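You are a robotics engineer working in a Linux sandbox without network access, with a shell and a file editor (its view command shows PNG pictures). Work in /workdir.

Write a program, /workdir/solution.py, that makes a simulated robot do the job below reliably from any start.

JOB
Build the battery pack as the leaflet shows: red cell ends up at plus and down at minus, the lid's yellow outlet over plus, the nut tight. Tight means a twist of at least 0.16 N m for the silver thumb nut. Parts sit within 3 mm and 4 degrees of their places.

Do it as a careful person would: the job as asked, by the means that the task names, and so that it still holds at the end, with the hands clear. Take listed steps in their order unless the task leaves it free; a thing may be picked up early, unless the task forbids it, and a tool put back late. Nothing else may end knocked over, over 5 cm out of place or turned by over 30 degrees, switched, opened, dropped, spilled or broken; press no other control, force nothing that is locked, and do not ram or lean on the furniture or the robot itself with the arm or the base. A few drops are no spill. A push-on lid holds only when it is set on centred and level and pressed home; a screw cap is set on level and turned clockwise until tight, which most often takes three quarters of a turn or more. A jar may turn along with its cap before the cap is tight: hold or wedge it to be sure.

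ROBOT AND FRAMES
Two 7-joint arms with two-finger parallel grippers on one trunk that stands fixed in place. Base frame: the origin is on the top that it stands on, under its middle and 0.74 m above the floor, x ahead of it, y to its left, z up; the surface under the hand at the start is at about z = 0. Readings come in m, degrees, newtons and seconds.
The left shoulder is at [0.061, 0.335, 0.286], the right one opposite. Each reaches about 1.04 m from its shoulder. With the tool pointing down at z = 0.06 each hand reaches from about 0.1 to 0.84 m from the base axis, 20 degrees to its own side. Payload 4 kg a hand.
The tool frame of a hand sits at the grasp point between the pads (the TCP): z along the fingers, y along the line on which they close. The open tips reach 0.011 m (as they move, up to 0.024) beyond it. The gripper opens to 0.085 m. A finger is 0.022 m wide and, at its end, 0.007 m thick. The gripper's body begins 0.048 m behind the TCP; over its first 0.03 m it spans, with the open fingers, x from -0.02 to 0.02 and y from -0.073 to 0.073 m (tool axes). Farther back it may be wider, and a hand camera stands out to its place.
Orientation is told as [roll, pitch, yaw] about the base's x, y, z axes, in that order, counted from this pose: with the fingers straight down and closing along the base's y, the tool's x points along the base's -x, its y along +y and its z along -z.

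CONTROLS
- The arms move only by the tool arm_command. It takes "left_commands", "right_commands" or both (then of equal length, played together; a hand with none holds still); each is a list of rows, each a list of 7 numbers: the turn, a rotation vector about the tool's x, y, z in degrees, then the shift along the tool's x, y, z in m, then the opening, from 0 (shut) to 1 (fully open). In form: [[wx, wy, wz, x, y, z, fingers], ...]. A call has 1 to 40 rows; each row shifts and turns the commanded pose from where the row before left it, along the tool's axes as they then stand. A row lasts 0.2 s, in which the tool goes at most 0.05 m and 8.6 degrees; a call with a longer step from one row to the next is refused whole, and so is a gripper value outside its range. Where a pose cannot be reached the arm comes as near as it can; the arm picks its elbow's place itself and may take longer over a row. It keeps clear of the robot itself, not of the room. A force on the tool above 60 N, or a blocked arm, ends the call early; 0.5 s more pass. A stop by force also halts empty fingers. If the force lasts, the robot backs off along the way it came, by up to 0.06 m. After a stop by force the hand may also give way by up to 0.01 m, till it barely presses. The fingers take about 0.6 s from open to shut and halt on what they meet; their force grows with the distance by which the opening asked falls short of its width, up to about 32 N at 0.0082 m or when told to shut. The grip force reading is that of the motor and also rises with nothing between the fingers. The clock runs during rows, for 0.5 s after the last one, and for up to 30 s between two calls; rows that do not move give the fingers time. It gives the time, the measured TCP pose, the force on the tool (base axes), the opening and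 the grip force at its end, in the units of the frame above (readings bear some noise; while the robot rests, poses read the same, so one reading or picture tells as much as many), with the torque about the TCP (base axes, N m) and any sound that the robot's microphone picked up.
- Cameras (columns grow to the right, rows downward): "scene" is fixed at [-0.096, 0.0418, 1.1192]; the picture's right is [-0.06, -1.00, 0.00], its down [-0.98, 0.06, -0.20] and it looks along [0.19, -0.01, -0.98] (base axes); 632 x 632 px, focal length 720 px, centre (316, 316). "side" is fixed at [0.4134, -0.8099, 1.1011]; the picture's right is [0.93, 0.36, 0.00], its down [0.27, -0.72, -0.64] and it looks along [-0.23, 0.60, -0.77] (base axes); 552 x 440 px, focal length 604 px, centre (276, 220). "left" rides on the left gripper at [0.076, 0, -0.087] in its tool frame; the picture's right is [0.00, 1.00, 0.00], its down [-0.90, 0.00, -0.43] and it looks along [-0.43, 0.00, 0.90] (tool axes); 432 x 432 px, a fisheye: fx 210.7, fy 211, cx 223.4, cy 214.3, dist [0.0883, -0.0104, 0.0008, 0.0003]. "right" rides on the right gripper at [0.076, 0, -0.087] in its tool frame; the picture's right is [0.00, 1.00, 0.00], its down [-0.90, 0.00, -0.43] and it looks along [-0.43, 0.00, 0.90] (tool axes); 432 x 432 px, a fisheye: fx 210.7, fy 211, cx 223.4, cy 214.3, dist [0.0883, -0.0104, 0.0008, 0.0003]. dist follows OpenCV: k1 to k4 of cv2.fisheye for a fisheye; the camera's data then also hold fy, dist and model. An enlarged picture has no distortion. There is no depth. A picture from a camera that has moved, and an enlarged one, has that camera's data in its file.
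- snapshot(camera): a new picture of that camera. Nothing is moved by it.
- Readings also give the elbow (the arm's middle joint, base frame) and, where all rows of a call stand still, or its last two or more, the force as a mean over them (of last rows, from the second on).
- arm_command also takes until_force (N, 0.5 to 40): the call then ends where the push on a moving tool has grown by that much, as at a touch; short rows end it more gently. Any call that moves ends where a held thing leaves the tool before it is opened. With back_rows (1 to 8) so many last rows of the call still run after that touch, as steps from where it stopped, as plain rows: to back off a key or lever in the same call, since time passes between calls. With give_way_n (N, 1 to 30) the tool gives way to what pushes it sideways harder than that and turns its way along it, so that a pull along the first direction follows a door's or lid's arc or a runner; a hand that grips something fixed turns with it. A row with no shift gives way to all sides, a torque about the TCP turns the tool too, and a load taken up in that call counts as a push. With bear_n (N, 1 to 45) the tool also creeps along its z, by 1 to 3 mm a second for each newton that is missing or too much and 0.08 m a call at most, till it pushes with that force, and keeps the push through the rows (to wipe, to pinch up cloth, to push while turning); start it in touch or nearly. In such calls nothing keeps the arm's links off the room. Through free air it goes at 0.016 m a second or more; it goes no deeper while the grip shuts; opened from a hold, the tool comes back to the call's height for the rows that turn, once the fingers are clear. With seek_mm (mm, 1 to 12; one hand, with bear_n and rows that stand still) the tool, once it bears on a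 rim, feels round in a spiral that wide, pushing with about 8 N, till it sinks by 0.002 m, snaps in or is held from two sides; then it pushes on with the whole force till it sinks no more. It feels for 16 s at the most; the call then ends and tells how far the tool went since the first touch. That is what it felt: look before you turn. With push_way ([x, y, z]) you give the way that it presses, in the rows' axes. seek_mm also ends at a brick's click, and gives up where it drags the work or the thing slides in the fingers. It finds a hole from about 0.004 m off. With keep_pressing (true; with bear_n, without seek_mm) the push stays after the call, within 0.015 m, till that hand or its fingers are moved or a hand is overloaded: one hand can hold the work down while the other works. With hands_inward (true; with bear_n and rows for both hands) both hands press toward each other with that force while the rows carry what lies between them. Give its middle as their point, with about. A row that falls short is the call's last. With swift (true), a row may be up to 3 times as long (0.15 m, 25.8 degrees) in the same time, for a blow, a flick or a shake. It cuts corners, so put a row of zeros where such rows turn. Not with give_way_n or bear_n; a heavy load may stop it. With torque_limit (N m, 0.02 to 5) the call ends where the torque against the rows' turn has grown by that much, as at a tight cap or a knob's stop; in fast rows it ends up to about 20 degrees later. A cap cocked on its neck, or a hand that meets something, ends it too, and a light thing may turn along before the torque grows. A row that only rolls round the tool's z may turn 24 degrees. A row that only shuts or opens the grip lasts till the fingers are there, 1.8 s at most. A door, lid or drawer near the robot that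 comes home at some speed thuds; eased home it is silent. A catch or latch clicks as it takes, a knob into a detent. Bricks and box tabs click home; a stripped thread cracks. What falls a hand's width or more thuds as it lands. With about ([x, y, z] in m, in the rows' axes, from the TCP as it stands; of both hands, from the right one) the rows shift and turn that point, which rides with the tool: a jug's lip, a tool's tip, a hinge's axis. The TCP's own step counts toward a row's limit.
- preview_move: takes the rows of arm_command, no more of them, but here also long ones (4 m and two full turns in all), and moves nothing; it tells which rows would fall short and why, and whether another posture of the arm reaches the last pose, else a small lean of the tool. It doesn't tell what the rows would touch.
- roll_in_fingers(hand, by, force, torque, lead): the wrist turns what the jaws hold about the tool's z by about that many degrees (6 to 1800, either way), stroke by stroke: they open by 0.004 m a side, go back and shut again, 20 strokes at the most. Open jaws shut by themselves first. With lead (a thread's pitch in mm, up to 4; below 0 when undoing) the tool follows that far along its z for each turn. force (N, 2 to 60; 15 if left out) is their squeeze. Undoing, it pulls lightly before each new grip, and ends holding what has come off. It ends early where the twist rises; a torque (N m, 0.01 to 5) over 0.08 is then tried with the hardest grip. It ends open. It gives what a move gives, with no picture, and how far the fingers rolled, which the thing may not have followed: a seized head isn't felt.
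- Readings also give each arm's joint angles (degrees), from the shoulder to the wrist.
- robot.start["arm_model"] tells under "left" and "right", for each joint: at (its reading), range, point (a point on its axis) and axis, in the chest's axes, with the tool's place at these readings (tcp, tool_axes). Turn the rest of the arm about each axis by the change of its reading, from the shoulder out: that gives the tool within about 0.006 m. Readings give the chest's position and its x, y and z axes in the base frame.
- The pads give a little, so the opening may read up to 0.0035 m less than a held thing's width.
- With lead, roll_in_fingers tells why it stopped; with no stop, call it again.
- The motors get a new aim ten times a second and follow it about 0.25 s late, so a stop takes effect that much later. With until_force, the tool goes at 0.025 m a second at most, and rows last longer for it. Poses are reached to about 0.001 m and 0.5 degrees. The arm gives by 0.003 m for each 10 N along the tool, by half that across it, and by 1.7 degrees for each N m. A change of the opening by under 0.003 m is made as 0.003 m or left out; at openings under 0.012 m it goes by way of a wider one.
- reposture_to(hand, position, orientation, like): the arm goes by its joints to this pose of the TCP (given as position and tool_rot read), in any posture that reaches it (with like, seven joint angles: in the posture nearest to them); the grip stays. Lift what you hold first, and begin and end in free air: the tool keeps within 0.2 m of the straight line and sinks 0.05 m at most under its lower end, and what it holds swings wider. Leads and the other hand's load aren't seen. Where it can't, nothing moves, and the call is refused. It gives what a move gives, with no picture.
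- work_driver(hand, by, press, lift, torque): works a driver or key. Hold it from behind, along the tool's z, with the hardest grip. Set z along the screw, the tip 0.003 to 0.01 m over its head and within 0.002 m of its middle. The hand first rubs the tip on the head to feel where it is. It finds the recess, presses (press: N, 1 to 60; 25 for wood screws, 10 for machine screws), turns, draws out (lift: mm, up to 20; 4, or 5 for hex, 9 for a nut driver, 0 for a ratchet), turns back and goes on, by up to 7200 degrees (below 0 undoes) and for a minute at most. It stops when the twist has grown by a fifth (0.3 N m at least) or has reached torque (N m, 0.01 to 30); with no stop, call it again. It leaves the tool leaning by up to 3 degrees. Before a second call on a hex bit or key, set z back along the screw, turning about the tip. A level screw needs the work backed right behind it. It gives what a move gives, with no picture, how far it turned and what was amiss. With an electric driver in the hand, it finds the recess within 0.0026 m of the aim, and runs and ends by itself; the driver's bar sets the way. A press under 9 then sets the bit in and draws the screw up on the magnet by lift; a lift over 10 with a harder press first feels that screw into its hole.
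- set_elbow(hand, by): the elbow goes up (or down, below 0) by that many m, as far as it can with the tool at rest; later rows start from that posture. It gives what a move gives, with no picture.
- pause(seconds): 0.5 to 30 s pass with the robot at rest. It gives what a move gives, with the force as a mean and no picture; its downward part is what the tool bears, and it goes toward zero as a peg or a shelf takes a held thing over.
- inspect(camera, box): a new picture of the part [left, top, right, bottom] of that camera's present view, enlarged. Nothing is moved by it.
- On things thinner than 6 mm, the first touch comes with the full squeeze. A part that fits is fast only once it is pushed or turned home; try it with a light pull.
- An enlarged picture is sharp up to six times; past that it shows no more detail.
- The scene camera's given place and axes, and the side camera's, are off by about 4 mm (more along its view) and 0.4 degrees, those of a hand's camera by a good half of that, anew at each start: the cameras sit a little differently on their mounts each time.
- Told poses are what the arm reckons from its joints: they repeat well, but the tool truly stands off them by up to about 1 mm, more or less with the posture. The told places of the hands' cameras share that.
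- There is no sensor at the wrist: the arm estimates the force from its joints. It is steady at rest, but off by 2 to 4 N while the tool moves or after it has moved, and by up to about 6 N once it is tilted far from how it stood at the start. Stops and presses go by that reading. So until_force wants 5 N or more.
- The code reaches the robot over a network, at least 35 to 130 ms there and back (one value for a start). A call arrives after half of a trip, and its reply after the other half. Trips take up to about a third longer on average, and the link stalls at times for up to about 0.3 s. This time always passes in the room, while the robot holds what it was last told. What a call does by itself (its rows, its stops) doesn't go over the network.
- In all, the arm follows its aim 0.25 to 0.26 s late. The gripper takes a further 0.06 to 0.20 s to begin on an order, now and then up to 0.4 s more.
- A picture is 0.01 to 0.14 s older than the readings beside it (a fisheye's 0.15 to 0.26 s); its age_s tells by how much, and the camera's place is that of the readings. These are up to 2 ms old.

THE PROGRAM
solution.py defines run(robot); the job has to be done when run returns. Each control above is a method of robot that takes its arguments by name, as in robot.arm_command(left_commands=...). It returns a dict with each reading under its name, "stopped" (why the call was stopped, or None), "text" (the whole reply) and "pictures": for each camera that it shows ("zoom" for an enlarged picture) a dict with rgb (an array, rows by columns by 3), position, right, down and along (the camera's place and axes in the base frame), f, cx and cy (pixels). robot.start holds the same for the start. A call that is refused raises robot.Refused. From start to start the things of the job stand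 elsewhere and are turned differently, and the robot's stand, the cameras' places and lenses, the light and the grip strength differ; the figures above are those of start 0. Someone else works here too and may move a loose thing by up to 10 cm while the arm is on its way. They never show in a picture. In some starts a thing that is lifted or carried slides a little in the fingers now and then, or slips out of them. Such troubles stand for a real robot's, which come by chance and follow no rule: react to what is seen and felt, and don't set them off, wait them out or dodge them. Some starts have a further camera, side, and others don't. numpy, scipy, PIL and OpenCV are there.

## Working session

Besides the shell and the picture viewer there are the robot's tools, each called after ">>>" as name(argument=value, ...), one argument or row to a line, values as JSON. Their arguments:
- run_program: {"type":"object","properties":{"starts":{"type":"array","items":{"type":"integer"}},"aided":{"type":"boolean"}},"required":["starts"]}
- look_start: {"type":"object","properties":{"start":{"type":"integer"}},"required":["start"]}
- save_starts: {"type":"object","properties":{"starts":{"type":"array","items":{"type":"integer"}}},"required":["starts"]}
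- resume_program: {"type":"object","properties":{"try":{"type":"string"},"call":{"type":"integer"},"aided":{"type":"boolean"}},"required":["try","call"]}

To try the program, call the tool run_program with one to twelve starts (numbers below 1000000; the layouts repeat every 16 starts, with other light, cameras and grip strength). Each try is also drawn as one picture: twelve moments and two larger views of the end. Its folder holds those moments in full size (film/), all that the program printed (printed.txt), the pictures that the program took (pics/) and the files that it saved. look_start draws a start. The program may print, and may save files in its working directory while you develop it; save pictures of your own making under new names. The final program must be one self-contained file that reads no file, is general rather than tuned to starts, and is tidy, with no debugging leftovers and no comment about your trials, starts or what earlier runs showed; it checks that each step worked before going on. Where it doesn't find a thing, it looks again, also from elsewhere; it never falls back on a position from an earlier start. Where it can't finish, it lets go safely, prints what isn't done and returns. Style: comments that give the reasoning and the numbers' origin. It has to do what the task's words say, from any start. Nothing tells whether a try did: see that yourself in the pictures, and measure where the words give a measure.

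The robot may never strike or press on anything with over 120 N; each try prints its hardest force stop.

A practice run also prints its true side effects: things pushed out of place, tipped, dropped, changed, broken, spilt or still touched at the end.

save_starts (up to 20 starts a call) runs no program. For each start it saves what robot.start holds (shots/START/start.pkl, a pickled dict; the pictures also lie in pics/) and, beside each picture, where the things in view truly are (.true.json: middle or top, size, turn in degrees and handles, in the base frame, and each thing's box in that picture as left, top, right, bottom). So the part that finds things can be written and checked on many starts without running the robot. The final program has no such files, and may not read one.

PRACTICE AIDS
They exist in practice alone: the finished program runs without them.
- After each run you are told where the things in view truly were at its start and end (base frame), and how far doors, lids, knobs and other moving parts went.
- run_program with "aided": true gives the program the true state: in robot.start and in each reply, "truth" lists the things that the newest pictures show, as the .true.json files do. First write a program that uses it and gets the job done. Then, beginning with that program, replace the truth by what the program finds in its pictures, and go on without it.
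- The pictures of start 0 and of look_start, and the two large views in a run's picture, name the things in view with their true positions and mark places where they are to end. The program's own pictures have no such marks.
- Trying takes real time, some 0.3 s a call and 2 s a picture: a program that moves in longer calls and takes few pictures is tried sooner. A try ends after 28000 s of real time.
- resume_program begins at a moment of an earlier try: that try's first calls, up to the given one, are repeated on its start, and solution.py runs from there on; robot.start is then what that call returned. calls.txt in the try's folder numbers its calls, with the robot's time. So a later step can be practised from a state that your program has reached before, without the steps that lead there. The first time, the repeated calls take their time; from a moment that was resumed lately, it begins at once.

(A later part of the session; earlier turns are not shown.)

```bash
cd /workdir; cat dev/src/60_job.py
```

```text
# ----------------------------------------------------------------------- job

PROOF = 0.2         # N m; a quarter more than the 0.16 that count as tight
MOST_STEPS = 60     # a smooth run takes 10
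MOST_SEARCHES = 3   # of the whole table in vain, each from other sides
HALF_TURN = pose(rotation=turn(Z, 180))


def extent(model):
    """Half the side of a picture that shows all of the model."""
    return 0.012 + (model.high - model.low).max() / 2


def refined(view, part):
    """The resting part's pose to a fraction of a millimetre."""
    play = 0.7 * (part.floor > 0)   # a cell can lean a little in its hole
    guesses = [part]
    if part.model is LID and part.up[2] < -0.9:   # with its outlet underneath, only its slope tells its ends apart
        guesses.append(dataclasses.replace(part, pose=nudged(part.pose, np.r_[0, 0, 0, 0, 0, 180])))
    level = max((fit(guess, [view], (0.003, 0.003, 0.0002, play, play, 5), reach=0.002)[0] for guess in guesses),
                key=lambda thing: snugness(view, thing))
    if part.floor > 0:
        return level
    # It may be propped on something; a freer fit is always a little snugger, so it has to be far better.
    rough = search(view, part, (0.004, 0.004, 0, 12, 12, 12), grounded=True)
    propped, _ = fit(rough, [view], (0.002, 0.002, 0.002, 3, 3, 3), reach=0.002)
    return propped if snugness(view, propped) > 1.7 * snugness(view, level) else level


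def as_resting(views, part):
    """The way of resting on the part's support that agrees best with views from different sides."""
    model, pixel = part.model, views[0].project(part.place)[0]
    support = part.place[2] - min(model.rests, key=lambda rest: abs(rest[0][2] - part.up[2]))[1]
    trials = [search(views[0], Thing(model, pose(views[0].at_height(pixel, support + height), resting(up))),
                     (0.004, 0.004, 0, 0, 0, 180 * (abs(up[2]) < 1))) for up, height in model.rests]
    return max(trials, key=lambda trial: min(view.match(trial) for view in views))


def as_held(view, load, tool):
    """The load as it now sits in the fingers; it can slide along the pads and pivot between them."""
    axes, model = tool[:3, :3], load.model
    before = Thing(model, tool @ load.pose)
    kept, _ = fit(before, [view], (0.001, 0.0005, 0.0002, 0.3, 0.3, 0.3), axes, reach=0.002)
    guesses = [before] + [search(view, before, (slide, 0, slide, 0, 2000 * slide, 0), axes)
                          for slide in (0.0015, 0.003, 0.005, 0.008, 0.012)]
    slid = [fit(guess, [view], (0.004, 0.0005, 0.004, 0.4, 6, 0.4), axes)[0] for guess in guesses]
    # One picture tells depth and tilt less well than they were known on the
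    # table, so these are kept unless a change fits plainly better.
    held = max([kept, *slid], key=lambda thing: snugness(view, thing) * (1.2 if thing is kept else 1))
    if view.match(held) < 0.5 * model.least:
        return None
    if model.is_round:   # it keeps its roll, which the fit has lost
        held.pose = pose(held.place, swing(before.pose[:3, 2], held.pose[:3, 2]) @ before.pose[:3, :3])
    return Thing(model, inv(tool) @ held.pose)


def height_over_seat(view, seat, shell):
    """How far the part's higher end stands above its seat, or None if none is there the right way round."""
    expected, axes = seated_at(seat, shell), shell.pose[:3, :3]
    if seat.model is SPACER:   # the cells stand 11 mm out of it
        rim = (CELL_RADIUS + 0.001) * around(16)
        for x in HOLES:
            view.hide(carried(shell.pose, np.vstack([rim + [x, 0, z] for z in (0.033, 0.044)])))
    play = 0 if seat.model.is_round else 1   # a bar can rock and turn a little on the post
    guesses = expected, search(view, expected, (0.0003, 0.0003, 0.003, 0, 2 * play, play), axes)
    fits = [fit(guess, [view], (0.0003, 0.0003, 0.002, 1, 1 + play, 1), axes, reach=0.002)[0] for guess in guesses]
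    found = max(fits, key=lambda thing: snugness(view, thing))
    if view.match(found) < 0.45 * seat.model.least or apart(found.pose, expected.pose) > 0.002:
        return None
    return (spine(found) - spine(expected))[:, 2].max() if play else found.place[2] - expected.place[2]


def plus_lead(view, shell):
    """By how much the red plus signs agree better with this pose of the shell than with it turned round."""
    side = carried(inv(shell), view.eye)[1]
    if abs(side) < 0.04:   # the signs are on the long faces
        return 0
    marks = np.array([(x + dx, np.sign(side) * BAR_HALF_WIDTH, z)
                      for x in HOLES[::2] for dx in (-0.002, 0, 0.002) for z in (-0.008, -0.010, -0.012)])
    return view.colour("red", carried(shell, marks)) - view.colour("red", carried(shell, marks * [-1, 1, 1]))


class Job:
    def __init__(self, robot):
        self.rig, self.bench = Rig(robot), Bench()
        self.arm = None        # the one at work
        self.is_tight = False
        self.vain_searches = 0

    # Getting about.

    def workers(self):
        """The arms that can reach round the shell, the nearest first."""
        if not self.bench.shell:
            return self.rig.arms
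        reach = {arm: norm(arm.shoulder - self.bench.shell.place) for arm in self.rig.arms}
        return sorted((arm for arm in reach if reach[arm] <= max(0.68, min(reach.values()))), key=reach.get)

    def calibrated(self):
        return [arm for arm in self.rig.arms if arm.shell]

    def park(self, arm, shunned):
        """Takes the hand up and to the side that is away from the shunned point."""
        away = 45 * np.sign(arm.shoulder[1] - shunned[1])
        goal = tool_pose(arm.shoulder + turn(Z, away) @ [0.33, 0, 0.07], away + 180)
        if apart(arm.aim, goal) > 0.01:
            arm.travel(goal, self.bench.room())

    def park_both(self):
        """Clears the cameras' view of the work."""
        for arm in self.rig.arms * 2:   # one may have to wait for the other
            self.park(arm, self.bench.shell.place if self.bench.shell else np.zeros(3))

    def use(self, arm):
        for other in self.rig.arms:
            if other is not arm:
                self.park(other, arm.shoulder)
        self.arm = arm

    def go_over(self, goal):
        room = self.bench.room()
        if not self.arm.travel(self.arm.hover(goal, room, self.arm.outline()), room):
            raise Setback(f"the {self.arm.side} arm found no way to its goal")

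    # Looking.

    def look_down(self, point, distance, half, yaw):
        """A view by the empty hand from above the point, as near the given yaw as is easy."""
        arm, room = self.arm, self.bench.room()
        if arm.opening < FULL_OPENING:
            arm.rise(room)
            arm.set_fingers(FULL_OPENING)

        def cost(tool):
            return (arm.strain(tool) + abs(wrapped(yaw_of(tool) - yaw)) / 30
                    + angle(tool[:3, 2], -Z) / 5 + 30 * tool[2, 3])

        tools = (arm.hover(tool, room, arm.outline()) for tool in sorted(aimed_at(point, distance, arm, yaw), key=cost))
        tools = itertools.islice((tool for tool in tools if arm.fits(tool, room, arm.outline())), 48)
        for tool in sorted(tools, key=cost)[:12]:
            if arm.travel(tool, room):
                return arm.camera.look(point, half)
        return None

    def views(self):
        """Views of the work area, ever more thorough: by the fixed cameras, then by hand from two sides."""
        shell, latest = self.bench.shell, (self.arm or self.rig.arms[0]).aim[:3, 3]
        if not shell:
            yield from (camera.look_wide() for camera in self.rig.cameras)
        self.park_both()
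        middle = shell.place * [1, 1, 0] if shell else 0.28 * X
        for camera in self.rig.cameras:
            for dy in (-0.19, 0.19) if shell else (-0.55, -0.19, 0.19, 0.55):
                yield camera.look(middle + [0.03, dy, 0], 0.27)
        span = 0.3 if shell else 0.7
        spots = [middle + [dx, dy, 0] for dx in (-0.11, 0.11) for dy in np.arange(-span, span + 0.1, 0.2)]
        spins = np.array([0, 100]) - 70 * self.vain_searches
        for spin, spot in itertools.product(spins, sorted(spots, key=lambda p: norm(p - latest))):
            self.use(min(self.workers(), key=lambda arm: abs(norm((spot - arm.shoulder)[:2]) - 0.4)))
            yield self.look_down(spot, 0.3, 0.18, bearing(spot - self.arm.shoulder) + 180 + spin)

    def survey(self, is_enough):
        for view in filter(None, self.views()):
            self.bench.note(view)
            if is_enough():
                return

    def lost(self, model):
        self.vain_searches += 1
        return Setback(f"the {model.name} is nowhere to be seen")

    def find_shell(self):
        for view in filter(None, self.views()):
            found = detect(view, SHELL)
            if found and found[0].match > SHELL.least:
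                self.bench.shell = shell = found[0]
                break
        else:
            raise self.lost(SHELL)
        self.park_both()
        for camera in self.rig.cameras:
            view = camera.look(shell.place, 0.12)
            for found in detect(view, SHELL)[:1] if view else []:
                if found.match > SHELL.least:
                    camera.gains = view.balance(found)
            if not self.bench.leaflets:
                self.bench.note_leaflets(camera.look_wide())
        self.survey(self.bench.is_complete)

    def calibrate(self, arm):
        """Measures the shell from all sides, and with it the camera's mount, and reads the signs.

        Opposite views cancel the mount's sideways error; two heights tell its
        tilt from its shift.
        """
        self.use(arm)
        shell, views, guides = self.bench.shell, [], []
        row = bearing(shell.pose[:3, 0])
        for quarter in sorted(range(4), key=lambda k: arm.twist(tool_pose(shell.place, row + 90 * k))):
            view = self.look_down(shell.place, 0.09 if quarter % 2 else 0.17, 0.08, row + 90 * quarter)
            for found in detect(view, SHELL, expected=[shell.place], most=2)[:1] if view else []:
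                if found.match > SHELL.least:
                    views.append(view)
                    guides.append(found.pose if found.pose[:3, 0] @ shell.pose[:3, 0] > 0 else found.pose @ HALF_TURN)
        lead = sum(plus_lead(view, guide) for view, guide in zip(views, guides))
        if len(views) < 3 or abs(lead) < 0.15:
            raise Setback(f"the {arm.side} camera did not show the shell and its signs clearly")
        shell, mount = fit(Thing(SHELL, guides[0]), views, (0.01, 0.01, 0, 0, 0, 3),
                           mount_doubt=(0.002, 0.002, 0.002, 0.3, 0.3, 0.3), guides=guides)
        arm.camera.mount, arm.camera.gains = mount, views[0].balance(Thing(SHELL, guides[0]))
        arm.shell = self.bench.shell = Thing(SHELL, shell.pose if lead > 0 else shell.pose @ HALF_TURN)

    def look_closely(self, part, yaw):
        """The part as the hand sees it from close by; it is followed if it has been moved."""
        bench, model, has_looked = self.bench, part.model, False
        for distance, half, spin in ((0.1, 0.085, 0), (0.2, 0.16, 0), (0.1, 0.085, 90), (0.1, 0.085, -90)):
            view = self.look_down(part.place, distance, half, yaw + spin)
            if view is None:
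                continue
            has_looked, seen = True, [thing for thing in bench.note(view, close=True) if thing.model is model]
            if seen:
                nearest = min(seen, key=lambda thing: apart(thing.pose, part.pose) - 0.1 * thing.match)
                if half < 0.1 and apart(nearest.pose, part.pose) < 0.03:
                    if model is NUT:   # from one side it looks much the same upside down or leaning
                        other = self.look_down(nearest.place, distance, half, yaw_of(self.arm.aim) + 150)
                        nearest.pose = as_resting([view, other or view], nearest).pose
                    nearest.pose = refined(view, nearest).pose
                    return nearest
                part = nearest
        if not has_looked:   # the last look before the grip will have to do
            return part
        bench.forget(part)
        bench.mirages.append(part)
        raise Setback(f"no {model.name} is where one seemed to be")

    def heights(self, seats):
        """How high the parts that show at these seats stand over them."""
        self.use(self.arm if self.arm.shell else self.calibrated()[0])
        arm = self.arm
        middle = carried(arm.shell.pose, np.mean([seat.place for seat in seats], axis=0))
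        view = self.look_down(middle, 0.05, 0.075, yaw_of(arm.aim))
        if view is None:
            raise Setback("the pack could not be looked at")
        heights = {seat: height_over_seat(view, seat, arm.shell) for seat in seats}
        return {seat: height for seat, height in heights.items() if height is not None}

    def review(self, seats):
        """Looks at the pack, notes which of these seats are filled, and returns how high their parts stand."""
        heights = self.heights(seats)
        if heights.get(SPACER_SEAT, 0) > 0.002:   # askew by 2.5 degrees or more
            self.level_spacer()
            heights = self.heights(seats)
        heights = {seat: height for seat, height in heights.items()
                   if -0.003 < height < 0.003 + THREAD * (seat is NUT_SEAT)}
        if any(seat not in self.bench.filled for seat in heights):
            self.bench.stalls = 0
        self.bench.filled = [seat for seat in self.bench.filled if seat not in seats] + list(heights)
        return heights

    # Handling.

    def choose(self, model):
        """A plan for the next part of this kind, made from a close look by the arm that carries it out."""
        bench = self.bench
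        if not bench.candidates(model):
            self.survey(lambda: bench.candidates(model))
        # An arm that is too far off to measure the shell can still fetch what the other cannot take.
        prices = {arm: 2 * (arm is not self.arm) + 20 * (not arm.shell) + bench.whim() for arm in self.rig.arms}
        options = [(part, next(plans(part, prices, bench), None)) for part in bench.candidates(model)]
        # A part in the shell blocks a seat, and one that stands free is the most easily upset.
        options.sort(key=lambda pair: (not inside(bench.shell, pair[0].place),
                                       pair[1].moves_left if pair[1] else np.inf, pair[0].floor))
        for part, rough in options:
            untried = dict(prices)
            arm = rough.arm if rough else min(prices, key=lambda a: norm(a.shoulder - part.place))
            while arm:
                self.use(arm)
                part = self.look_closely(part, yaw_of(rough.tool if rough else arm.aim))
                for plan in itertools.islice(plans(part, {arm: untried.pop(arm)}, bench), 30):
                    if is_feasible(plan, bench):
                        return plan
                rough = next(plans(part, untried, bench), None)
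                arm = rough and rough.arm
            if part.floor < 0:
                self.drag(part)
                raise Setback(f"the {model.name} could not be taken where it lay")
        raise Setback(f"no {model.name} can be taken") if options else self.lost(model)

    def drag(self, part):
        """Draws a part that is hemmed in, or too near a shoulder, into the open."""
        options = [option for arm in self.rig.arms for option in drags(part, arm, self.bench) if option[0] < 100]
        if not options:
            return
        _, arm, start, shift = min(options, key=lambda option: option[0])
        self.use(arm)
        arm.set_fingers(0)
        self.go_over(start)
        if arm.lower(shifted(start, -0.004 * Z)):
            arm.press(straight(arm.aim, shifted(arm.aim, shift), 0.005))
            part.pose = shifted(part.pose, shift)

    def pick(self, plan):
        arm, part, name = plan.arm, plan.part, plan.part.model.name
        arm.set_fingers(plan.opening)
        self.go_over(plan.tool)
        self.bench.forget(part)   # from here on it is either taken or has to be sought anew
        # A last look from just above tells whether it still lies there.
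        if arm.lower(shifted(plan.tool, 0.03 * Z)):
            raise Setback(f"the hand met something over the {name}")
        arm.move([arm.aim])
        view = arm.camera.look(part.place, extent(part.model))
        if view:
            seen = search(view, part, (0.002, 0.002, 0, 0, 0, 2))
            if seen.match < 0.6 * part.model.least or apart(seen.pose, part.pose) > 0.004:
                raise Setback(f"the {name} is no longer where it was")
        if arm.lower(plan.tool) and arm.tool[2, 3] > plan.tool[2, 3] + 0.003:
            raise Setback(f"the hand met something at the {name}")
        if not arm.grip(plan.width):
            raise Setback(f"the fingers did not close on the {name}")
        # The pads square and centre the part; only its place along them depends on where the hand stopped.
        arm.load = plan.load
        arm.load.place[::2] = carried(inv(arm.tool), part.place)[::2]
        arm.rise(self.bench.room())

    def measure_load(self, goal):
        """Measures the load on the way to the goal, where bare table lies behind it in the picture."""
        arm, room = self.arm, self.bench.room()
        above = arm.hover(goal, room, arm.outline())
        eye, points = carried(above, arm.camera.frame[:3, 3]), spine(Thing(arm.load.model, above @ arm.load.pose))
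        behind = eye + (points - eye) * np.minimum((eye[2] - 0.02) / np.maximum(eye[2] - points[:, 2:], 0.01), 3)
        offsets = [radius * way for radius in (0.05, 0.08) for way in around(8)]
        offsets.sort(key=lambda offset: arm.strain(shifted(above, offset)) + 30 * norm(offset)
                     - 200 * min(room.distance(behind + offset).min(), 0.03))
        for offset in offsets[:4]:
            if arm.travel(arm.hover(shifted(above, offset), room, arm.outline()), room):
                view = arm.camera.look(carried(arm.tool, arm.load.place), extent(arm.load.model))
                load = view and as_held(view, arm.load, arm.tool)
                if load:
                    arm.load = load
                    return True
        return False

    def adapted(self, plan, may_seat):
        """The plan with the best ending for the load as it now sits in the fingers."""
        arm, bench = plan.arm, self.bench
        room, load = bench.room(), arm.load
        spots = free_spots(arm, bench, room, load.model)
        options = [plan] * (may_seat and not plan.moves_left)
        options += [dataclasses.replace(plan, up=up, moves_left=1) for up in (plan.up, plan.part.up)]
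        for option in options:
            found = endings(option, load, bench, room, spots, 12)
            if option.moves_left:
                found.sort(key=lambda ending: outlook(ending, load, self.calibrated(), bench))
            for ending in found:
                if arm.way_to(arm.hover(ending.release(load), room, arm.outline()), room, arm.outline()):
                    return ending
        raise Setback(f"there is no place to put the {load.model.name}")

    def set_in(self, plan):
        """Lowers the load to its place; tells whether it went all the way down."""
        arm, goal = plan.arm, plan.release(plan.arm.load)
        self.go_over(goal)
        arm.lower(shifted(goal, -0.008 * Z))
        if plan.seat and arm.tool[2, 3] > goal[2, 3] + 0.003:   # on a rim: feel for the hole
            arm.press([arm.aim] * 2, seek_mm=3)
        # A nut that is upside down finds no thread and sinks further.
        return (-0.005 if plan.seat is NUT_SEAT else -np.inf) < arm.tool[2, 3] - goal[2, 3] < 0.003

    def level_spacer(self):
        """Pushes each end of the spacer down to its height, with the fingertips astride the outer cell."""
        arm, width = self.arm, 2 * CELL_RADIUS + 0.003
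        row = bearing(arm.shell.pose[:3, 0])
        arm.set_fingers(width)
        for x in (HOLES[0], HOLES[-1]):
            # The tips' edges are rounded, so they go 1 mm lower than the spacer's top.
            place = carried(arm.shell.pose, SPACER_SEAT.place + [x, 0, SPACER.high[2] + tip_length(width) - 0.001])
            tool = min((tool_pose(place, row + side) for side in (0, 180)), key=arm.strain)
            self.go_over(tool)
            arm.lower(tool)

    def move_part(self, model):
        """Takes one part to its seat, or to a free spot from which it can be taken better."""
        plan = self.choose(model)
        self.pick(plan)
        arm, bench = plan.arm, self.bench
        for attempt in range(5):
            measured = self.measure_load(plan.release(arm.load))
            plan = self.adapted(plan, may_seat=measured and attempt < 3)
            if self.set_in(plan):
                break
            arm.rise(bench.room())
        else:
            raise Setback(f"the {model.name} would not go down")
        if plan.seat is NUT_SEAT:
            self.start_thread()
        part = Thing(model, arm.tool @ arm.load.pose)
        arm.set_fingers(plan.opening)
        if not plan.seat:
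            bench.loose.append(part)
        elif not self.review([plan.seat]):
            raise Setback(f"the {model.name} is not in its seat")

    # The nut.

    def start_thread(self):
        """Turns the held nut clockwise about the post, by enough for it to stay on."""
        post, aim = pose(self.arm.shell.place), self.arm.aim
        self.arm.follow([post @ pose(-PITCH * a / 360 * Z, turn(Z, -a)) @ inv(post) @ aim for a in range(8, 160, 8)])

    def turn_nut(self, height, degrees, torque):
        """Rolls the nut, which stands so high over its seat; tells whether the twist rose to the torque."""
        arm, width = self.arm, 2 * NUT.high[0]
        # The tips reach 6 mm below the disc's middle, which leaves 4.5 mm to the lid.
        place = carried(arm.shell.pose, NUT_SEAT.place) + (height + tip_length(width) - 0.006) * Z
        arm.set_fingers(width + 2 * SIDE_GAP)
        if norm(arm.aim[:3, 3] - place) < 0.008:
            arm.move(straight(arm.aim, tool_pose(place, yaw_of(arm.aim))))
        else:
            grip = tool_pose(place, bearing(place - arm.shoulder) + 180 + 60)
            self.go_over(grip)
            if arm.lower(grip):
                raise Setback("the hand met something at the nut")
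        stopped = self.rig.call("roll_in_fingers", hand=arm.side, by=degrees, force=60, torque=torque,
                                lead=np.copysign(1000 * PITCH, degrees))
        arm.aim = arm.tool
        return stopped is not None and "twist" in stopped

    def nut_height(self):
        height = self.review([NUT_SEAT]).get(NUT_SEAT)
        if height is None:
            raise Setback("the nut is not on the post")
        return max(height, 0)

    def tighten(self):
        """Runs the nut down, in two goes or more, and pulls it tight."""
        before = self.nut_height()
        is_stiff = self.turn_nut(before, 1260, PROOF)
        height = self.nut_height()
        if not is_stiff:
            if height > before - PITCH:
                raise Setback("the nut does not go down")
        elif height > 0.002:   # it may be cross-threaded: back to the thread's start
            self.turn_nut(height, -360 * max(1, (THREAD - height) / PITCH), 1)
            raise Setback("the nut stopped short of the lid")
        else:
            # The wrist feels the twist somewhat early, so it is asked for about twice what is
            # needed. Weak pads slip before that; the proof shows that the nut bears enough.
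            for torque in (0.3, 0.3, 0.3):
                self.turn_nut(0, 60, torque)
            if not self.turn_nut(0, 60, PROOF):
                raise Setback("the nut does not bear the twist")
            self.is_tight = self.nut_height() < 0.002

    # The whole.

    def let_go(self):
        """Opens the hand, after lowering what it holds onto whatever is below, and lifts it clear."""
        arm = self.arm
        if arm is None:
            return
        if arm.load:
            arm.lower(shifted(arm.aim, -(lowest(arm.aim, arm.outline()) + 0.003) * Z))
        if arm.ordered == 0:
            arm.set_fingers(max(arm.opening, arm.reading("grip_width")) + 2 * SIDE_GAP)
        arm.rise(self.bench.room())

    def take_stock(self):
        """After a setback a part may have fallen anywhere, also into its seat."""
        if self.calibrated():
            self.review(self.bench.open_seats(self.bench.due()) or [NUT_SEAT])
            self.survey(self.bench.is_complete)

    def step(self):
        if self.bench.shell is None:
            return self.find_shell()
        # Both arms have to measure the shell while its holes still show.
        for arm in self.workers()[::-1]:
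            if not arm.shell and not self.bench.filled:
                return self.calibrate(arm)
        self.bench.stalls += 1
        return self.move_part(self.bench.due()) if self.bench.due() else self.tighten()

    def undone(self):
        missing = [f"{len(self.bench.open_seats(model))} x {model.name} not in place"
                   for model in PARTS if self.bench.open_seats(model)]
        return missing + ["the nut not tightened"] * (not self.is_tight)


def attempt(robot, action):
    """Tells whether the action went through."""
    try:
        action()
    except (Setback, robot.Refused) as setback:
        print(f"Setback: {setback}")
        return False
    return True


def run(robot):
    job = Job(robot)
    for _ in range(MOST_STEPS):
        if not attempt(robot, job.step):
            attempt(robot, job.let_go)
            attempt(robot, job.take_stock)
        if job.is_tight or job.vain_searches == MOST_SEARCHES:
            break
    attempt(robot, job.let_go)
    attempt(robot, job.park_both)
    print("Not done: " + "; ".join(job.undone()) if job.undone() else "The pack is built and the nut is tight.")
```

```bash
cd /workdir; cat dev/src/00_head.py dev/src/10_models.py
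```

```text
"""Build the battery pack: four cells, the spacer, the lid and the thumb nut.

Each part is found by fitting a model of it to the pictures, looked at again
from close by, gripped, measured in the fingers and only then set in. A part
that has fallen over, or cannot be taken straight, is first set down the right
way up on a free spot. Lengths are in metres and angles in degrees; a pose is a
4 x 4 matrix, in the base frame unless it says otherwise.
"""
import dataclasses
import functools
import heapq
import itertools

import cv2
import numpy as np
from scipy.optimize import least_squares
from scipy.spatial.transform import Rotation

# ------------------------------------------------------------------ geometry

X, Y, Z = np.eye(3)
norm = np.linalg.norm
inv = np.linalg.inv


def unit(v):
    return v / (norm(v, axis=-1, keepdims=True) + 1e-12)


def turn(axis, degrees):
    """The rotation by so many degrees (one number or several) about a unit axis."""
    return Rotation.from_rotvec(np.multiply.outer(degrees, axis), degrees=True).as_matrix()


def turn_vector(rotation):
    return Rotation.from_matrix(rotation).as_rotvec(degrees=True)


def angle(a, b):
    return np.degrees(np.arctan2(norm(np.cross(a, b)), a @ b))


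def swing(a, b):
    """The least rotation that takes direction a to direction b."""
    return turn(unit(np.cross(a, b)), angle(a, b))


def wrapped(degrees):
    return (degrees + 180) % 360 - 180


def pose(place=(0, 0, 0), rotation=np.eye(3)):
    """A pose, or a stack of poses from stacks of places or rotations."""
    place, rotation = np.asarray(place, float), np.asarray(rotation, float)
    out = np.zeros(np.broadcast_shapes(place.shape[:-1], rotation.shape[:-2]) + (4, 4))
    out[..., :3, :3], out[..., :3, 3], out[..., 3, 3] = rotation, place, 1
    return out


def carried(frame, points):
    return np.asarray(points) @ frame[:3, :3].T + frame[:3, 3]


def shifted(frame, by):
    return pose(by) @ frame


def nudged(frame, step, axes=np.eye(3)):
    """The pose shifted by step[:3] and turned about its origin by step[3:], in the given axes."""
    rotation = Rotation.from_rotvec(step[..., 3:] @ axes.T, degrees=True).as_matrix()
    return pose(frame[:3, 3] + step[..., :3] @ axes.T, rotation @ frame[:3, :3])


def bearing(v):
    return np.degrees(np.arctan2(v[1], v[0]))


def apart(a, b):
    """The level distance between two poses."""
    return norm(a[:2, 3] - b[:2, 3])


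def corners(low, high):
    return np.array(list(itertools.product(*zip(low, high))), float)


# -------------------------------------------------------------------- models
# Sizes are those of the parts, as measured in enlarged pictures. A model's
# origin is the middle of its main body, and z points up in the finished pack.

COLOURS = ("red", "green", "blue", "yellow", "orange", "black", "grey", "silver", "white", "wood")

CELL_RADIUS, CELL_HALF = 0.0105, 0.035
BAR_HALF_LENGTH, BAR_HALF_WIDTH = 0.0565, 0.014   # shell, spacer and lid share one outline
HOLES = (0.042, 0.0175, -0.0175, -0.042)          # along the row, from the outer plus
SHELL_TOP, SHELL_FOOT, POST_TOP = 0.034, 0.004, 0.094
RACK_TOP, RACK_HOLES = 0.030, (-0.069, -0.023, 0.023, 0.069)
LEAFLET_LEAN = 30


def steps(half, spacing):
    """The middles of equal pieces of -half..half, each about `spacing` long."""
    count = max(1, round(2 * half / spacing))
    return ((np.arange(count) + 0.5) / count * 2 - 1) * half


def around(count):
    return turn(Z, (np.arange(count) + 0.5) * 360 / count) @ X


class Model:
    """What a thing looks like (coloured spots and edge points) and how it can lie.

    A round model is always rolled about its z till its x faces the camera, so
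    that its outline runs along its +y and -y sides.
    """

    def __init__(self, name, keys, low, high, least=0.4, is_round=False, spacing=0.004, grain=0.001):
        self.name, self.keys, self.is_round = name, keys, is_round   # keys: its telling colours
        self.least = least   # the match from which it is believed; plain things need a higher one
        self.spacing, self.grain = spacing, grain   # of its points; of the pixels it is sought in
        self.low, self.high = np.array(low), np.array(high)
        self.spots = np.empty((0, 8))    # point, normal, weight, colour
        self.edges = np.empty((0, 13))   # point, tangent, the two faces' normals, length
        self.rests = []                  # (its direction that points up, its origin's height)

    def paint(self, colour, points, normals, area):
        rows = np.empty((len(points), 8))
        rows[:, :3], rows[:, 3:6] = points, normals
        rows[:, 6:] = area / len(points), COLOURS.index(colour)
        self.spots = np.vstack([self.spots, rows])

    def trace(self, points, tangents, face, other_face, length):
        rows = np.empty((len(points), 13))
        rows[:, :3], rows[:, 3:6], rows[:, 6:9], rows[:, 9:12] = points, tangents, face, other_face
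        rows[:, 12] = length / len(points)
        self.edges = np.vstack([self.edges, rows])

    def patch(self, colour, middle, u, v, normal, stress=1.0, holes=()):
        """A rectangle middle +- u +- v, less round holes given as (x, radius)."""
        spacing = 1.5 * self.spacing
        points = np.array([middle + a * unit(u) + b * unit(v)
                           for a in steps(norm(u), spacing) for b in steps(norm(v), spacing)])
        area = 4 * norm(u) * norm(v) * stress / len(points)
        for x, radius in holes:
            points = points[np.hypot(points[:, 0] - x, points[:, 1]) > radius + 0.001]
        self.paint(colour, points, normal, area * len(points))

    def block(self, colour, middle, half, stress=1.0, holes=(), rounding=0.003):
        """A box with rounded corners; the holes run through it along z."""
        for i, j, k in ((0, 1, 2), (1, 2, 0), (2, 0, 1)):
            a, b, c = np.eye(3)[[i, j, k]]
            for side in (-1, 1):
                self.patch(colour, middle + side * half[k] * c, half[i] * a, half[j] * b,
                           side * c, stress, holes if k == 2 else ())
            if k < 2:
                along = steps(half[k] - rounding, self.spacing)
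                for s, t in itertools.product((-1, 1), repeat=2):
                    line = middle + s * half[i] * a + t * half[j] * b + np.outer(along, c)
                    self.trace(line, c, s * a, t * b, 2 * half[k])

    def rim(self, middle, radius, normal, outer=False, stress=1.0):
        """A circle in a face; an outer rim also shows from the side."""
        out = around(int(np.clip(2 * np.pi * radius / self.spacing * 1.5, 12, 24)))
        self.trace(middle + radius * out, np.cross(Z, out), normal, out if outer else normal,
                   2 * np.pi * radius * stress)

    def ring(self, colour, middle, inner, outer, normal, stress=1.0):
        self.paint(colour, middle + (inner + outer) / 2 * around(10), normal,
                   np.pi * (outer ** 2 - inner ** 2) * stress)

    def mantle(self, colour, radius, z0, z1, stress=1.0):
        """The half of a cylinder's side that faces the camera, with its outline."""
        middle, half = (z0 + z1) / 2, (z1 - z0) / 2
        out = turn(Z, np.array([-50.0, -17, 17, 50])) @ X
        for z in middle + steps(half, 0.008):
            self.paint(colour, radius * out + z * Z, out, 2.5 * radius * min(0.008, 2 * half) * stress)
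        for side in (-1, 1):
            line = side * radius * Y + np.outer(middle + steps(half, self.spacing), Z)
            self.trace(line, Z, unit(side * Y + 2 * X), unit(side * Y - 2 * X), 2 * half)


def cell_model():
    """z points to the red end, which has a 14 mm band and the smaller metal disc."""
    r, h = CELL_RADIUS, CELL_HALF
    m = Model("cell", ("green", "red"), (-r, -r, -h), (r, r, h), is_round=True)
    m.mantle("green", r, -h, h - 0.014)
    m.mantle("red", r, h - 0.014, h, stress=2)
    m.ring("red", h * Z, 0.005, r, Z, stress=2)
    m.ring("green", -h * Z, 0.008, r, -Z, stress=2)
    m.ring("silver", -h * Z, 0, 0.008, -Z, stress=0.5)
    for side, disc in ((1, 0.0043), (-1, 0.008)):
        m.rim(side * (h - 0.0005) * Z, r + 0.0001, side * Z, outer=True)
        m.rim(side * h * Z, disc, side * Z)
    out = around(20)
    m.trace((h - 0.014) * Z + r * out, np.cross(Z, out), out, out, 2 * np.pi * r)
    m.rests = [(Z, h), (-Z, h), (X, r)]
    return m


def spacer_model():
    half = np.array([BAR_HALF_LENGTH, BAR_HALF_WIDTH, 0.0055])
    m = Model("spacer", ("blue",), -half, half)
    m.block("blue", np.zeros(3), half, holes=[(x, 0.0115) for x in HOLES] + [(0, 0.003)])
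    for side in (-1, 1):
        for x in HOLES:
            m.rim([x, 0, side * half[2]], 0.0117, side * Z)
        m.rim(side * half[2] * Z, 0.00315, side * Z)
    m.rests = [(Z, half[2]), (Y, half[1]), (X, half[0])]
    return m


def lid_model():
    """x points to the yellow outlet."""
    half = np.array([BAR_HALF_LENGTH, BAR_HALF_WIDTH, 0.007])
    m = Model("lid", ("grey",), -half, half + 0.008 * Z, 0.5)
    m.block("grey", np.zeros(3), half)
    # Nothing dark shows at the outlet, nor on the white lettering.
    x, y = m.spots[:, :2].T
    m.spots = m.spots[(m.spots[:, 5] < 0.5) | ((x < 0.036) & ((x > -0.018) | (abs(y) > 0.004)))]
    m.block("yellow", np.array([0.047, 0, 0.011]), np.array([0.004, 0.008, 0.004]),
            stress=5, rounding=0.001)
    m.spots = m.spots[(m.spots[:, 2] < 0) | (m.spots[:, 5] > -0.5)]
    for side in (-1, 1):
        m.rim(side * half[2] * Z, 0.0032, side * Z, stress=2)
    for x in HOLES:   # the pockets for the cells, black on black
        m.rim([x, 0, -half[2]], 0.0108, -Z, stress=0.3)
    # Upside down it rests on the outlet and the far end: 8 mm over 100 mm.
    m.rests = [(Z, half[2]), (turn(Y, -4.5) @ -Z, 0.0115), (Y, half[1]), (-Y, half[1]),
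               (X, half[0]), (-X, half[0])]
    return m


def nut_model():
    """A knurled disc with a boss underneath."""
    r, boss, hole = 0.0123, 0.007, 0.00325
    top, under, foot = 0.0055, -0.0045, -0.0105
    m = Model("nut", ("silver",), (-r, -r, foot), (r, r, top), 0.7, is_round=True, spacing=0.003, grain=0.0007)
    m.ring("silver", top * Z, 0.004, 0.008, Z)
    m.ring("silver", top * Z, 0.008, r, Z)
    m.ring("black", top * Z, 0, 0.002, Z, stress=6)
    m.ring("silver", under * Z, boss, r, -Z)
    m.ring("silver", foot * Z, hole, boss, -Z)
    m.ring("black", foot * Z, 0, 0.002, -Z, stress=6)
    m.mantle("silver", r, under, top)
    m.rim((top - 0.0003) * Z, r, Z, outer=True)
    m.rim(under * Z, r - 0.0002, -Z, outer=True, stress=0.5)
    m.rim(top * Z, hole, Z, stress=2)
    m.rim(foot * Z, boss, -Z)
    m.rim(foot * Z, hole, -Z, stress=2)
    # It can also lie on the edges of boss and disc together.
    m.rests = [(Z, -foot), (-Z, top), (X, r), (turn(Y, 48) @ Z, 0.0122)]
    return m


def shell_model():
    """The origin is the middle of the top face; an orange plate holds it."""
    low, high = (-BAR_HALF_LENGTH, -BAR_HALF_WIDTH, SHELL_FOOT - SHELL_TOP), (BAR_HALF_LENGTH, BAR_HALF_WIDTH, 0)
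    m = Model("shell", ("orange",), low, high)
    m.patch("white", np.zeros(3), BAR_HALF_LENGTH * X, BAR_HALF_WIDTH * Y, Z,
            holes=[(x, 0.011) for x in HOLES] + [(0, 0.005)])
    for x in HOLES:   # the lower edge of the chamfer shows best
        m.rim([x, 0, -0.0013], 0.0108, Z)
    for side in (-1, 1):
        m.trace(side * BAR_HALF_WIDTH * Y + np.outer(steps(0.052, 0.004), X), X, -side * Y, -side * Y, 0.1)
        m.trace(side * BAR_HALF_LENGTH * X + np.outer(steps(0.010, 0.004), Y), Y, -side * X, -side * X, 0.02)
        m.patch("orange", [side * 0.069, 0, low[2]], 0.006 * X, 0.012 * Y, Z)
        m.patch("orange", [0, side * 0.021, low[2]], 0.06 * X, 0.003 * Y, Z, stress=0.5)
    m.rests = [(Z, SHELL_TOP)]
    return m


def rack_model():
    half = np.array([0.09, 0.022, RACK_TOP / 2])
    m = Model("rack", ("wood",), -half, half, 0.55, spacing=0.005)
    m.block("wood", np.zeros(3), half, holes=[(x, 0.012) for x in RACK_HOLES])
    for x in RACK_HOLES:
        m.rim([x, 0, half[2]], 0.011, Z)
    m.rests = [(Z, half[2])]
    return m


def leaflet_model():
    """The origin is the middle of the printed face; what props it up lies behind, in -z."""
    half = np.array([0.21, 0.1485, 0.0005])
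    m = Model("leaflet", ("white",), (-0.21, -0.1485, -0.16), half, spacing=0.015, grain=0.004)
    m.patch("white", np.zeros(3), half[0] * X, half[1] * Y, Z, stress=0.05)
    for side in (-1, 1):   # the margins are blank
        m.patch("white", side * 0.205 * X, 0.004 * X, half[1] * Y, Z)
        m.trace(side * half[0] * X + np.outer(steps(half[1], 0.012), Y), Y, Z, unit(side * X - 9 * Z), 0.3)
    m.patch("white", -0.144 * Y, half[0] * X, 0.004 * Y, Z)
    m.trace(-half[1] * Y + np.outer(steps(half[0], 0.012), X), X, Z, unit(-Y - 9 * Z), 0.6)
    m.rests = [(turn(X, LEAFLET_LEAN - 90) @ Z, 0.132)]
    return m


CELL, SPACER, LID, NUT = cell_model(), spacer_model(), lid_model(), nut_model()
SHELL, RACK, LEAFLET = shell_model(), rack_model(), leaflet_model()
OUTLET = Model("outlet", ("yellow",), (0, 0, 0), (0.008, 0.016, 0.008))


@dataclasses.dataclass(eq=False)
class Thing:
    model: Model
    pose: np.ndarray
    match: float = 1.0    # how well its picture agreed with the model, 0 to 1
    floor: float = -1.0   # the height under which a hole hides it

    @property
    def place(self):
        return self.pose[:3, 3]

    @property
    def up(self):
        """Its own direction that now points up."""
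        return self.pose[2, :3]
```

```bash
cd /workdir; cat dev/debug.py; cat dev/res.py; cat dev/notight.py; ls runs/036_start105 | head; cat runs/034_start114/printed.txt
```

```text
# ======================= dev overlay =======================
import time as _time, pickle as _pickle, os as _os
_S = dict(n=0, rig=None, truth=None, t0=_time.time())
np.set_printoptions(suppress=True, linewidth=200)
_NAMES={'cell':'green cell','spacer':'blue cell spacer','lid':'black contact lid','nut':'silver thumb nut','shell':'white pack shell','rack':'wooden cell rack','leaflet':'leaflet'}
_LOG = None
def _log(*a):
    global _LOG
    if _LOG is None: _LOG = open('log.txt','a')
    print('[%5.1f c%d r%3.0f]' % (_S['rig'].readings['time'], _S.get('calls',0), _time.time()-_S['t0']), *a, flush=True, file=_LOG)
def _mm(v): return np.round(np.asarray(v)*1000,1)
def _T(t): return 'None' if t is None else '%s m%.2f %s up%s b%.1f' % (t.model.name, t.match, _mm(t.place), np.round(t.up,2), bearing(t.pose[:3,0]))
def _true(t):
    c=[q for q in _S['truth'] or [] if q['name']==_NAMES[t.model.name]]
    if not c: return ''
    q=min(c,key=lambda q:norm(q['centre']-t.place)); return '| true %s tilt %s yaw %s'%(q['centre'],q['tilt'],q['yaw'])
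def _draw(view, things, tag):
    im=np.clip(view.rgb,0,255).astype(np.uint8)[:,:,::-1].copy(); im[view.shown==0]=im[view.shown==0]//2+np.uint8([0,0,50])
    for t in things:
        if t is None: continue
        at=facing(t.model,t.pose,view.eye); e=t.model.edges; P=carried(at,e[:,:3]); tw=view.eye-P
        vis=(np.maximum(*[(e[:,i:i+3]@at[:3,:3].T*tw).sum(1) for i in(6,9)])>0)&(P[:,2]>t.floor)
        for u,v in np.clip(view.project(P[vis]),-99,9999): cv2.circle(im,(int(round(u)),int(round(v))),1,(0,255,255),-1)
        u,v=view.project(t.place)[0]; cv2.putText(im,'%s %.2f'%(t.model.name[:2],t.match),(int(np.clip(u,0,im.shape[1]-70))+8,int(np.clip(v,15,im.shape[0]))),cv2.FONT_HERSHEY_SIMPLEX,.5,(255,0,255),2)
    cv2.putText(im,'%d %s'%(view.n,tag),(5,im.shape[0]-8),cv2.FONT_HERSHEY_SIMPLEX,.6,(255,255,0),2)
    cv2.imwrite('v%03d_%s.jpg'%(view.n,tag),im)
def _wrap(owner, name, after=None, before=None):
    f = globals()[name] if owner is None else getattr(owner, name)
    def g(*a, **k):
        if before: before(*a, **k)
        r = f(*a, **k)
        if after: after(r, *a, **k)
        return r
    if owner is None: globals()[name] = g
    else: setattr(owner, name, g)
class _Spy:
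    def __init__(s, robot): s.__dict__['r'] = robot
    def __getattr__(s, name):
        f = getattr(s.r, name)
        if name in ('start', 'Refused'): return f
        def g(**k):
            _S['calls'] = _S.get('calls', 0) + 1
            try: r = f(**k)
            except s.r.Refused as e: _log('  REFUSED', name, e, k if name == 'reposture_to' else ''); raise
            if name == 'inspect': _S['truth'] = r.get('truth'); _S['pic'] = r['pictures']['zoom']
            if name == 'preview_move' and 'every row is in reach' not in r['text']: _log('  preview:', r['text'][:170].replace('\n',' '))
            if r.get('stopped') or 'seek_mm' in k:
                h = 'left' if 'left_commands' in k else 'right'
                _log('  stop:', str(r.get('stopped')).replace('stopped in ','').replace('on the tool changed by as much as was asked; the commanded pose now lies on the row','')[:50], r[h+'_position'], 'F', r[h+'_wrist_force'], 'T', r[h+'_wrist_torque'], 'w', r[h+'_grip_width'])
            if name == 'reposture_to':
                h = k['hand']; dq = np.array(r[h+'_joint angles'])-k['like']
                if abs(dq).max() > 25: _log('  posture', h, np.round(r[h+'_joint angles']), 'want', np.round(k['like']))
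            for l in r.get('text','').split('\n'):
                if name != 'preview_move' and name != 'inspect' and l and not l.startswith(('left_','right_','chest','time','stopped','stops so far','right joints','left joints','fingers rolled','strokes')): _log('  text:', l[:200])
            return r
        return g
def _keep(view, cam, box, focus):
    _S['n'] += 1; view.n = _S['n']; _S['view'] = view
    pic = dict(_S['pic']); ok, png = cv2.imencode('.png', np.asarray(pic['rgb'])); pic['rgb'] = png
    _pickle.dump(dict(pic=pic, focus=focus, mount=cam.mount, gains=cam.gains, blinds=cam.blinds(), truth=_S['truth'], camera=cam.name,
                      tool=cam.arm.tool if cam.arm else None, load=(cam.arm.load.model.name, cam.arm.load.pose) if cam.arm and cam.arm.load else None,
                      shell=cam.arm.shell.pose if cam.arm and cam.arm.shell else None), open('v%03d.pkl' % view.n, 'wb'))
_wrap(Camera, 'enlarged', _keep)
_wrap(Rig, '__init__', lambda r, s, robot: _S.update(rig=s))
def _noted(r, s, view, close=False):
    _draw(view, r + [s.rack], 'close' if close else 'survey')
    _log(' note v%d' % view.n, ' '.join('%s%.2f(%d,%d,%d)' % (t.model.name[0], t.match, *(t.place*1000)) for t in r), 'complete' if s.is_complete() else '')
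_wrap(Bench, 'note', _noted)
_wrap(Bench, 'note_leaflets', lambda r, s, view: (_draw(view, s.leaflets+[s.shell], 'leaf'), _log(' leaflets', [_T(t) for t in s.leaflets])))
_wrap(None, 'refined', lambda r, view, part: _log(' refined v%d' % view.n, _T(r), _true(r)))
def _held(r, view, load, tool):
    if r is None: _log(' held v%d None' % view.n); _draw(view, [Thing(load.model, tool@load.pose)], 'heldnone'); return
    t = Thing(r.model, tool@r.pose); t.match = r.match = view.match(t); _draw(view, [t], 'held')
    _log(' held v%d %s m%.2f d%s turn%s' % (view.n, r.model.name, r.match, _mm(r.place-load.place), np.round(turn_vector(swing(load.pose[:3,2], r.pose[:3,2])),1)), _mm(t.place), _true(t))
_wrap(None, 'as_held', _held)
def _seat(r, view, seat, shell):
    t = seated_at(seat, shell); t.pose = shifted(t.pose, (r or 0)*Z); t.match = view.match(t); _draw(view, [t], 'seat')
    _log(' seat v%d %s h=%s m%.2f' % (view.n, seat.model.name, None if r is None else round(r*1000,1), t.match), _true(t))
_wrap(None, 'height_over_seat', _seat)
_wrap(None, 'plus_lead', lambda r, view, shell: (_draw(view, [Thing(SHELL, shell, view.match(Thing(SHELL, shell)))], 'calib'), _S.setdefault('lead', []).append(round(float(r),2))))
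_wrap(Job, 'calibrate', lambda r, s, arm: _log('calibrated', arm.side, _T(arm.shell), 'mount', _mm(arm.camera.mount[:3,3]), np.round(turn_vector(arm.camera.mount[:3,:3]),2), 'gains', np.round(arm.camera.gains,2), 'lead', _S.pop('lead'), _true(arm.shell)))
def lean_of(tool): return np.array([angle(tool[:3,2], -Z)])
def _P(p):
    rel = p.release(p.load)
    return '%s %s left=%d pick yaw %.0f lean %.0f tw %.0f z %.1f -> %s yaw %.0f lean %.0f tw %.0f' % (p.arm.side, p.part.model.name, p.moves_left, yaw_of(p.tool), norm(lean_of(p.tool)), p.arm.twist(p.tool), p.tool[2,3]*1000, _mm(p.place), yaw_of(rel), norm(lean_of(rel)), p.arm.twist(rel))
_wrap(Job, 'choose', lambda r, s, model: _log('PLAN', _P(r)))
_wrap(Job, 'adapted', lambda r, s, plan, may_seat: (r.place is not plan.place and (norm(r.place-plan.place)>1e-6 or r.across != plan.across)) and _log('ADAPTED', _P(r)))
_wrap(Job, 'pick', lambda r, s, plan: _log(' picked w', plan.arm.reading('grip_width'), 'N', plan.arm.reading('grasp_force'), 'q', plan.arm.reading('joint angles')))
_wrap(Job, 'set_in', lambda r, s, plan: _log(' set_in', r, 'off', _mm(plan.arm.tool[:3,3]-plan.release(plan.arm.load)[:3,3])))
def _turned(r, s, h, deg, torque):
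    q = s.rig.readings; yaw = None
    if _S['truth'] is not None:
        yaw = [(t['yaw'], t['centre'][2], t['tilt']) for t in s.rig.robot.r.inspect(camera=s.arm.side, box=[150,200,300,350])['truth'] if 'thumb' in t['name']]; _S['calls'] += 1
    _log(' turn_nut h%.1f by %.0f torque %.2f ->' % (h*1000, deg, torque), r, q.get('fingers rolled'), q.get('strokes'), yaw, q[s.arm.side+'_position'], q[s.arm.side+'_joint angles'])
_wrap(Job, 'turn_nut', _turned)
_wrap(Arm, 'travel', lambda r, s, goal, room: r or _log('  no way', s.side, _mm(s.aim[:3,3]), '->', _mm(goal[:3,3]), np.round(s.posture(goal))))
_wrap(Setback, '__init__', lambda r, s, why: _log('SETBACK', why))
_MODELS = {m.name: m for m in (CELL, SPACER, LID, NUT, SHELL, RACK, LEAFLET)}
def _pk(t): return None if t is None else (t.model.name, t.pose, t.match, t.floor)
def _un(t): return None if t is None else Thing(_MODELS[t[0]], *t[1:])
def _dump(job):
    b, st = job.bench, job.rig.robot.start
    start = _S.get('start') or {k: v for k, v in st.items() if k != 'truth'}
    if not _os.path.exists('start0.pkl'): _pickle.dump(start, open('start0.pkl', 'wb'))
    _pickle.dump(dict(shell=_pk(b.shell), rack=_pk(b.rack), leaflets=[_pk(t) for t in b.leaflets], loose=[_pk(t) for t in b.loose],
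        filled=[SEATS.index(s) for s in b.filled], mirages=[_pk(t) for t in b.mirages], arm=job.arm and job.arm.side,
        arms=[(a.aim, a.opening, a.ordered, _pk(a.load), _pk(a.shell), a.camera.mount, a.camera.gains) for a in job.rig.arms],
        gains=[c.gains for c in job.rig.cameras], readings={k: v for k, v in job.rig.readings.items() if k not in ('pictures', 'truth')}),
        open('state_%d.pkl' % _S.get('calls', 0), 'wb'))
    _log('STEP', 'filled', sorted(SEATS.index(s) for s in b.filled), 'loose', ' '.join('%s%.2f(%d,%d,%d)' % (t.model.name[0], t.match, *(t.place*1000)) for t in b.loose))
_wrap(Job, 'step', before=_dump)
def _restore(job, s):
    b = job.bench
    b.shell, b.rack = _un(s['shell']), _un(s['rack']); b.leaflets, b.loose, b.mirages = ([_un(t) for t in s[k]] for k in ('leaflets', 'loose', 'mirages'))
    b.filled = [SEATS[i] for i in s['filled']]; job.arm = {a.side: a for a in job.rig.arms}.get(s['arm'])
    for a, v in zip(job.rig.arms, s['arms']):
        a.aim, a.opening, a.ordered = v[:3]; a.load, a.shell = _un(v[3]), _un(v[4]); a.camera.mount, a.camera.gains = v[5:]
    for c, g in zip(job.rig.cameras, s['gains']): c.gains = g
    job.rig.readings = s['readings']
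RESUME = None   # (run folder, call)
_plain_run = run
def run(robot):
    spy = _Spy(robot)
    if RESUME:
        folder = '/workdir/runs/' + RESUME[0]
        spy.__dict__['start'] = _S['start'] = _pickle.load(open(folder + '/start0.pkl', 'rb')); _S['calls'] = RESUME[1]
        state = _pickle.load(open(folder + '/state_%d.pkl' % RESUME[1], 'rb'))
        _wrap(Job, '__init__', lambda r, s, robot: _restore(s, state))
    _plain_run(spy)
    _log('END')
RESUME=('026_start30',302)
MOST_STEPS=40
def _no_tighten(s): s.is_tight = True
Job.tighten = _no_tighten
_n=[0]
_rnd=np.random.default_rng(5)
def _drop(r, s, plan):
    arm = plan.arm
    if plan.moves_left or _n[0]>=9: return
    _n[0]+=1; room=s.bench.room()
    spots=free_spots(arm,s.bench,room,NUT)
    for _ in range(30):
        p = spots[_rnd.integers(3)][1]+.03*Z
        t = arm.hover(tool_pose(p, yaw_of(arm.aim)+_rnd.normal(0,30), turn(Z,_rnd.random()*360)@X*(20+_rnd.random()*45)), room, arm.outline())
        if t[2,3] < .2 and arm.travel(t, room): break
    arm.lower(shifted(arm.aim, -_rnd.uniform(.02,.07)*Z))
    arm.set_fingers(FULL_OPENING); arm.ordered = FULL_OPENING
    raise Setback('DROPPED nut')
_wrap(Job, 'pick', _drop)
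def _ar(r, views, part): _log(' as_resting', _T(part), '->', _T(r), [round(float(v.match(r)),2) for v in views], 'v', [v.n for v in views], _true(r))
_wrap(None,'as_resting',_ar)
MOST_STEPS = 22
def _no_tighten(s): s.is_tight = True
Job.tighten = _no_tighten
base.pkl
calls.txt
film
film.png
pics
printed.txt
solution.py
Setback: the cell slipped out of the fingers
Setback: the spacer slipped out of the fingers
Setback: the nut is not in its seat
Setback: the nut is no longer where it was
Setback: the nut is not on the post
Setback: the nut is no longer where it was
Setback: the nut is not on the post
The pack is built and the nut is tight.
```

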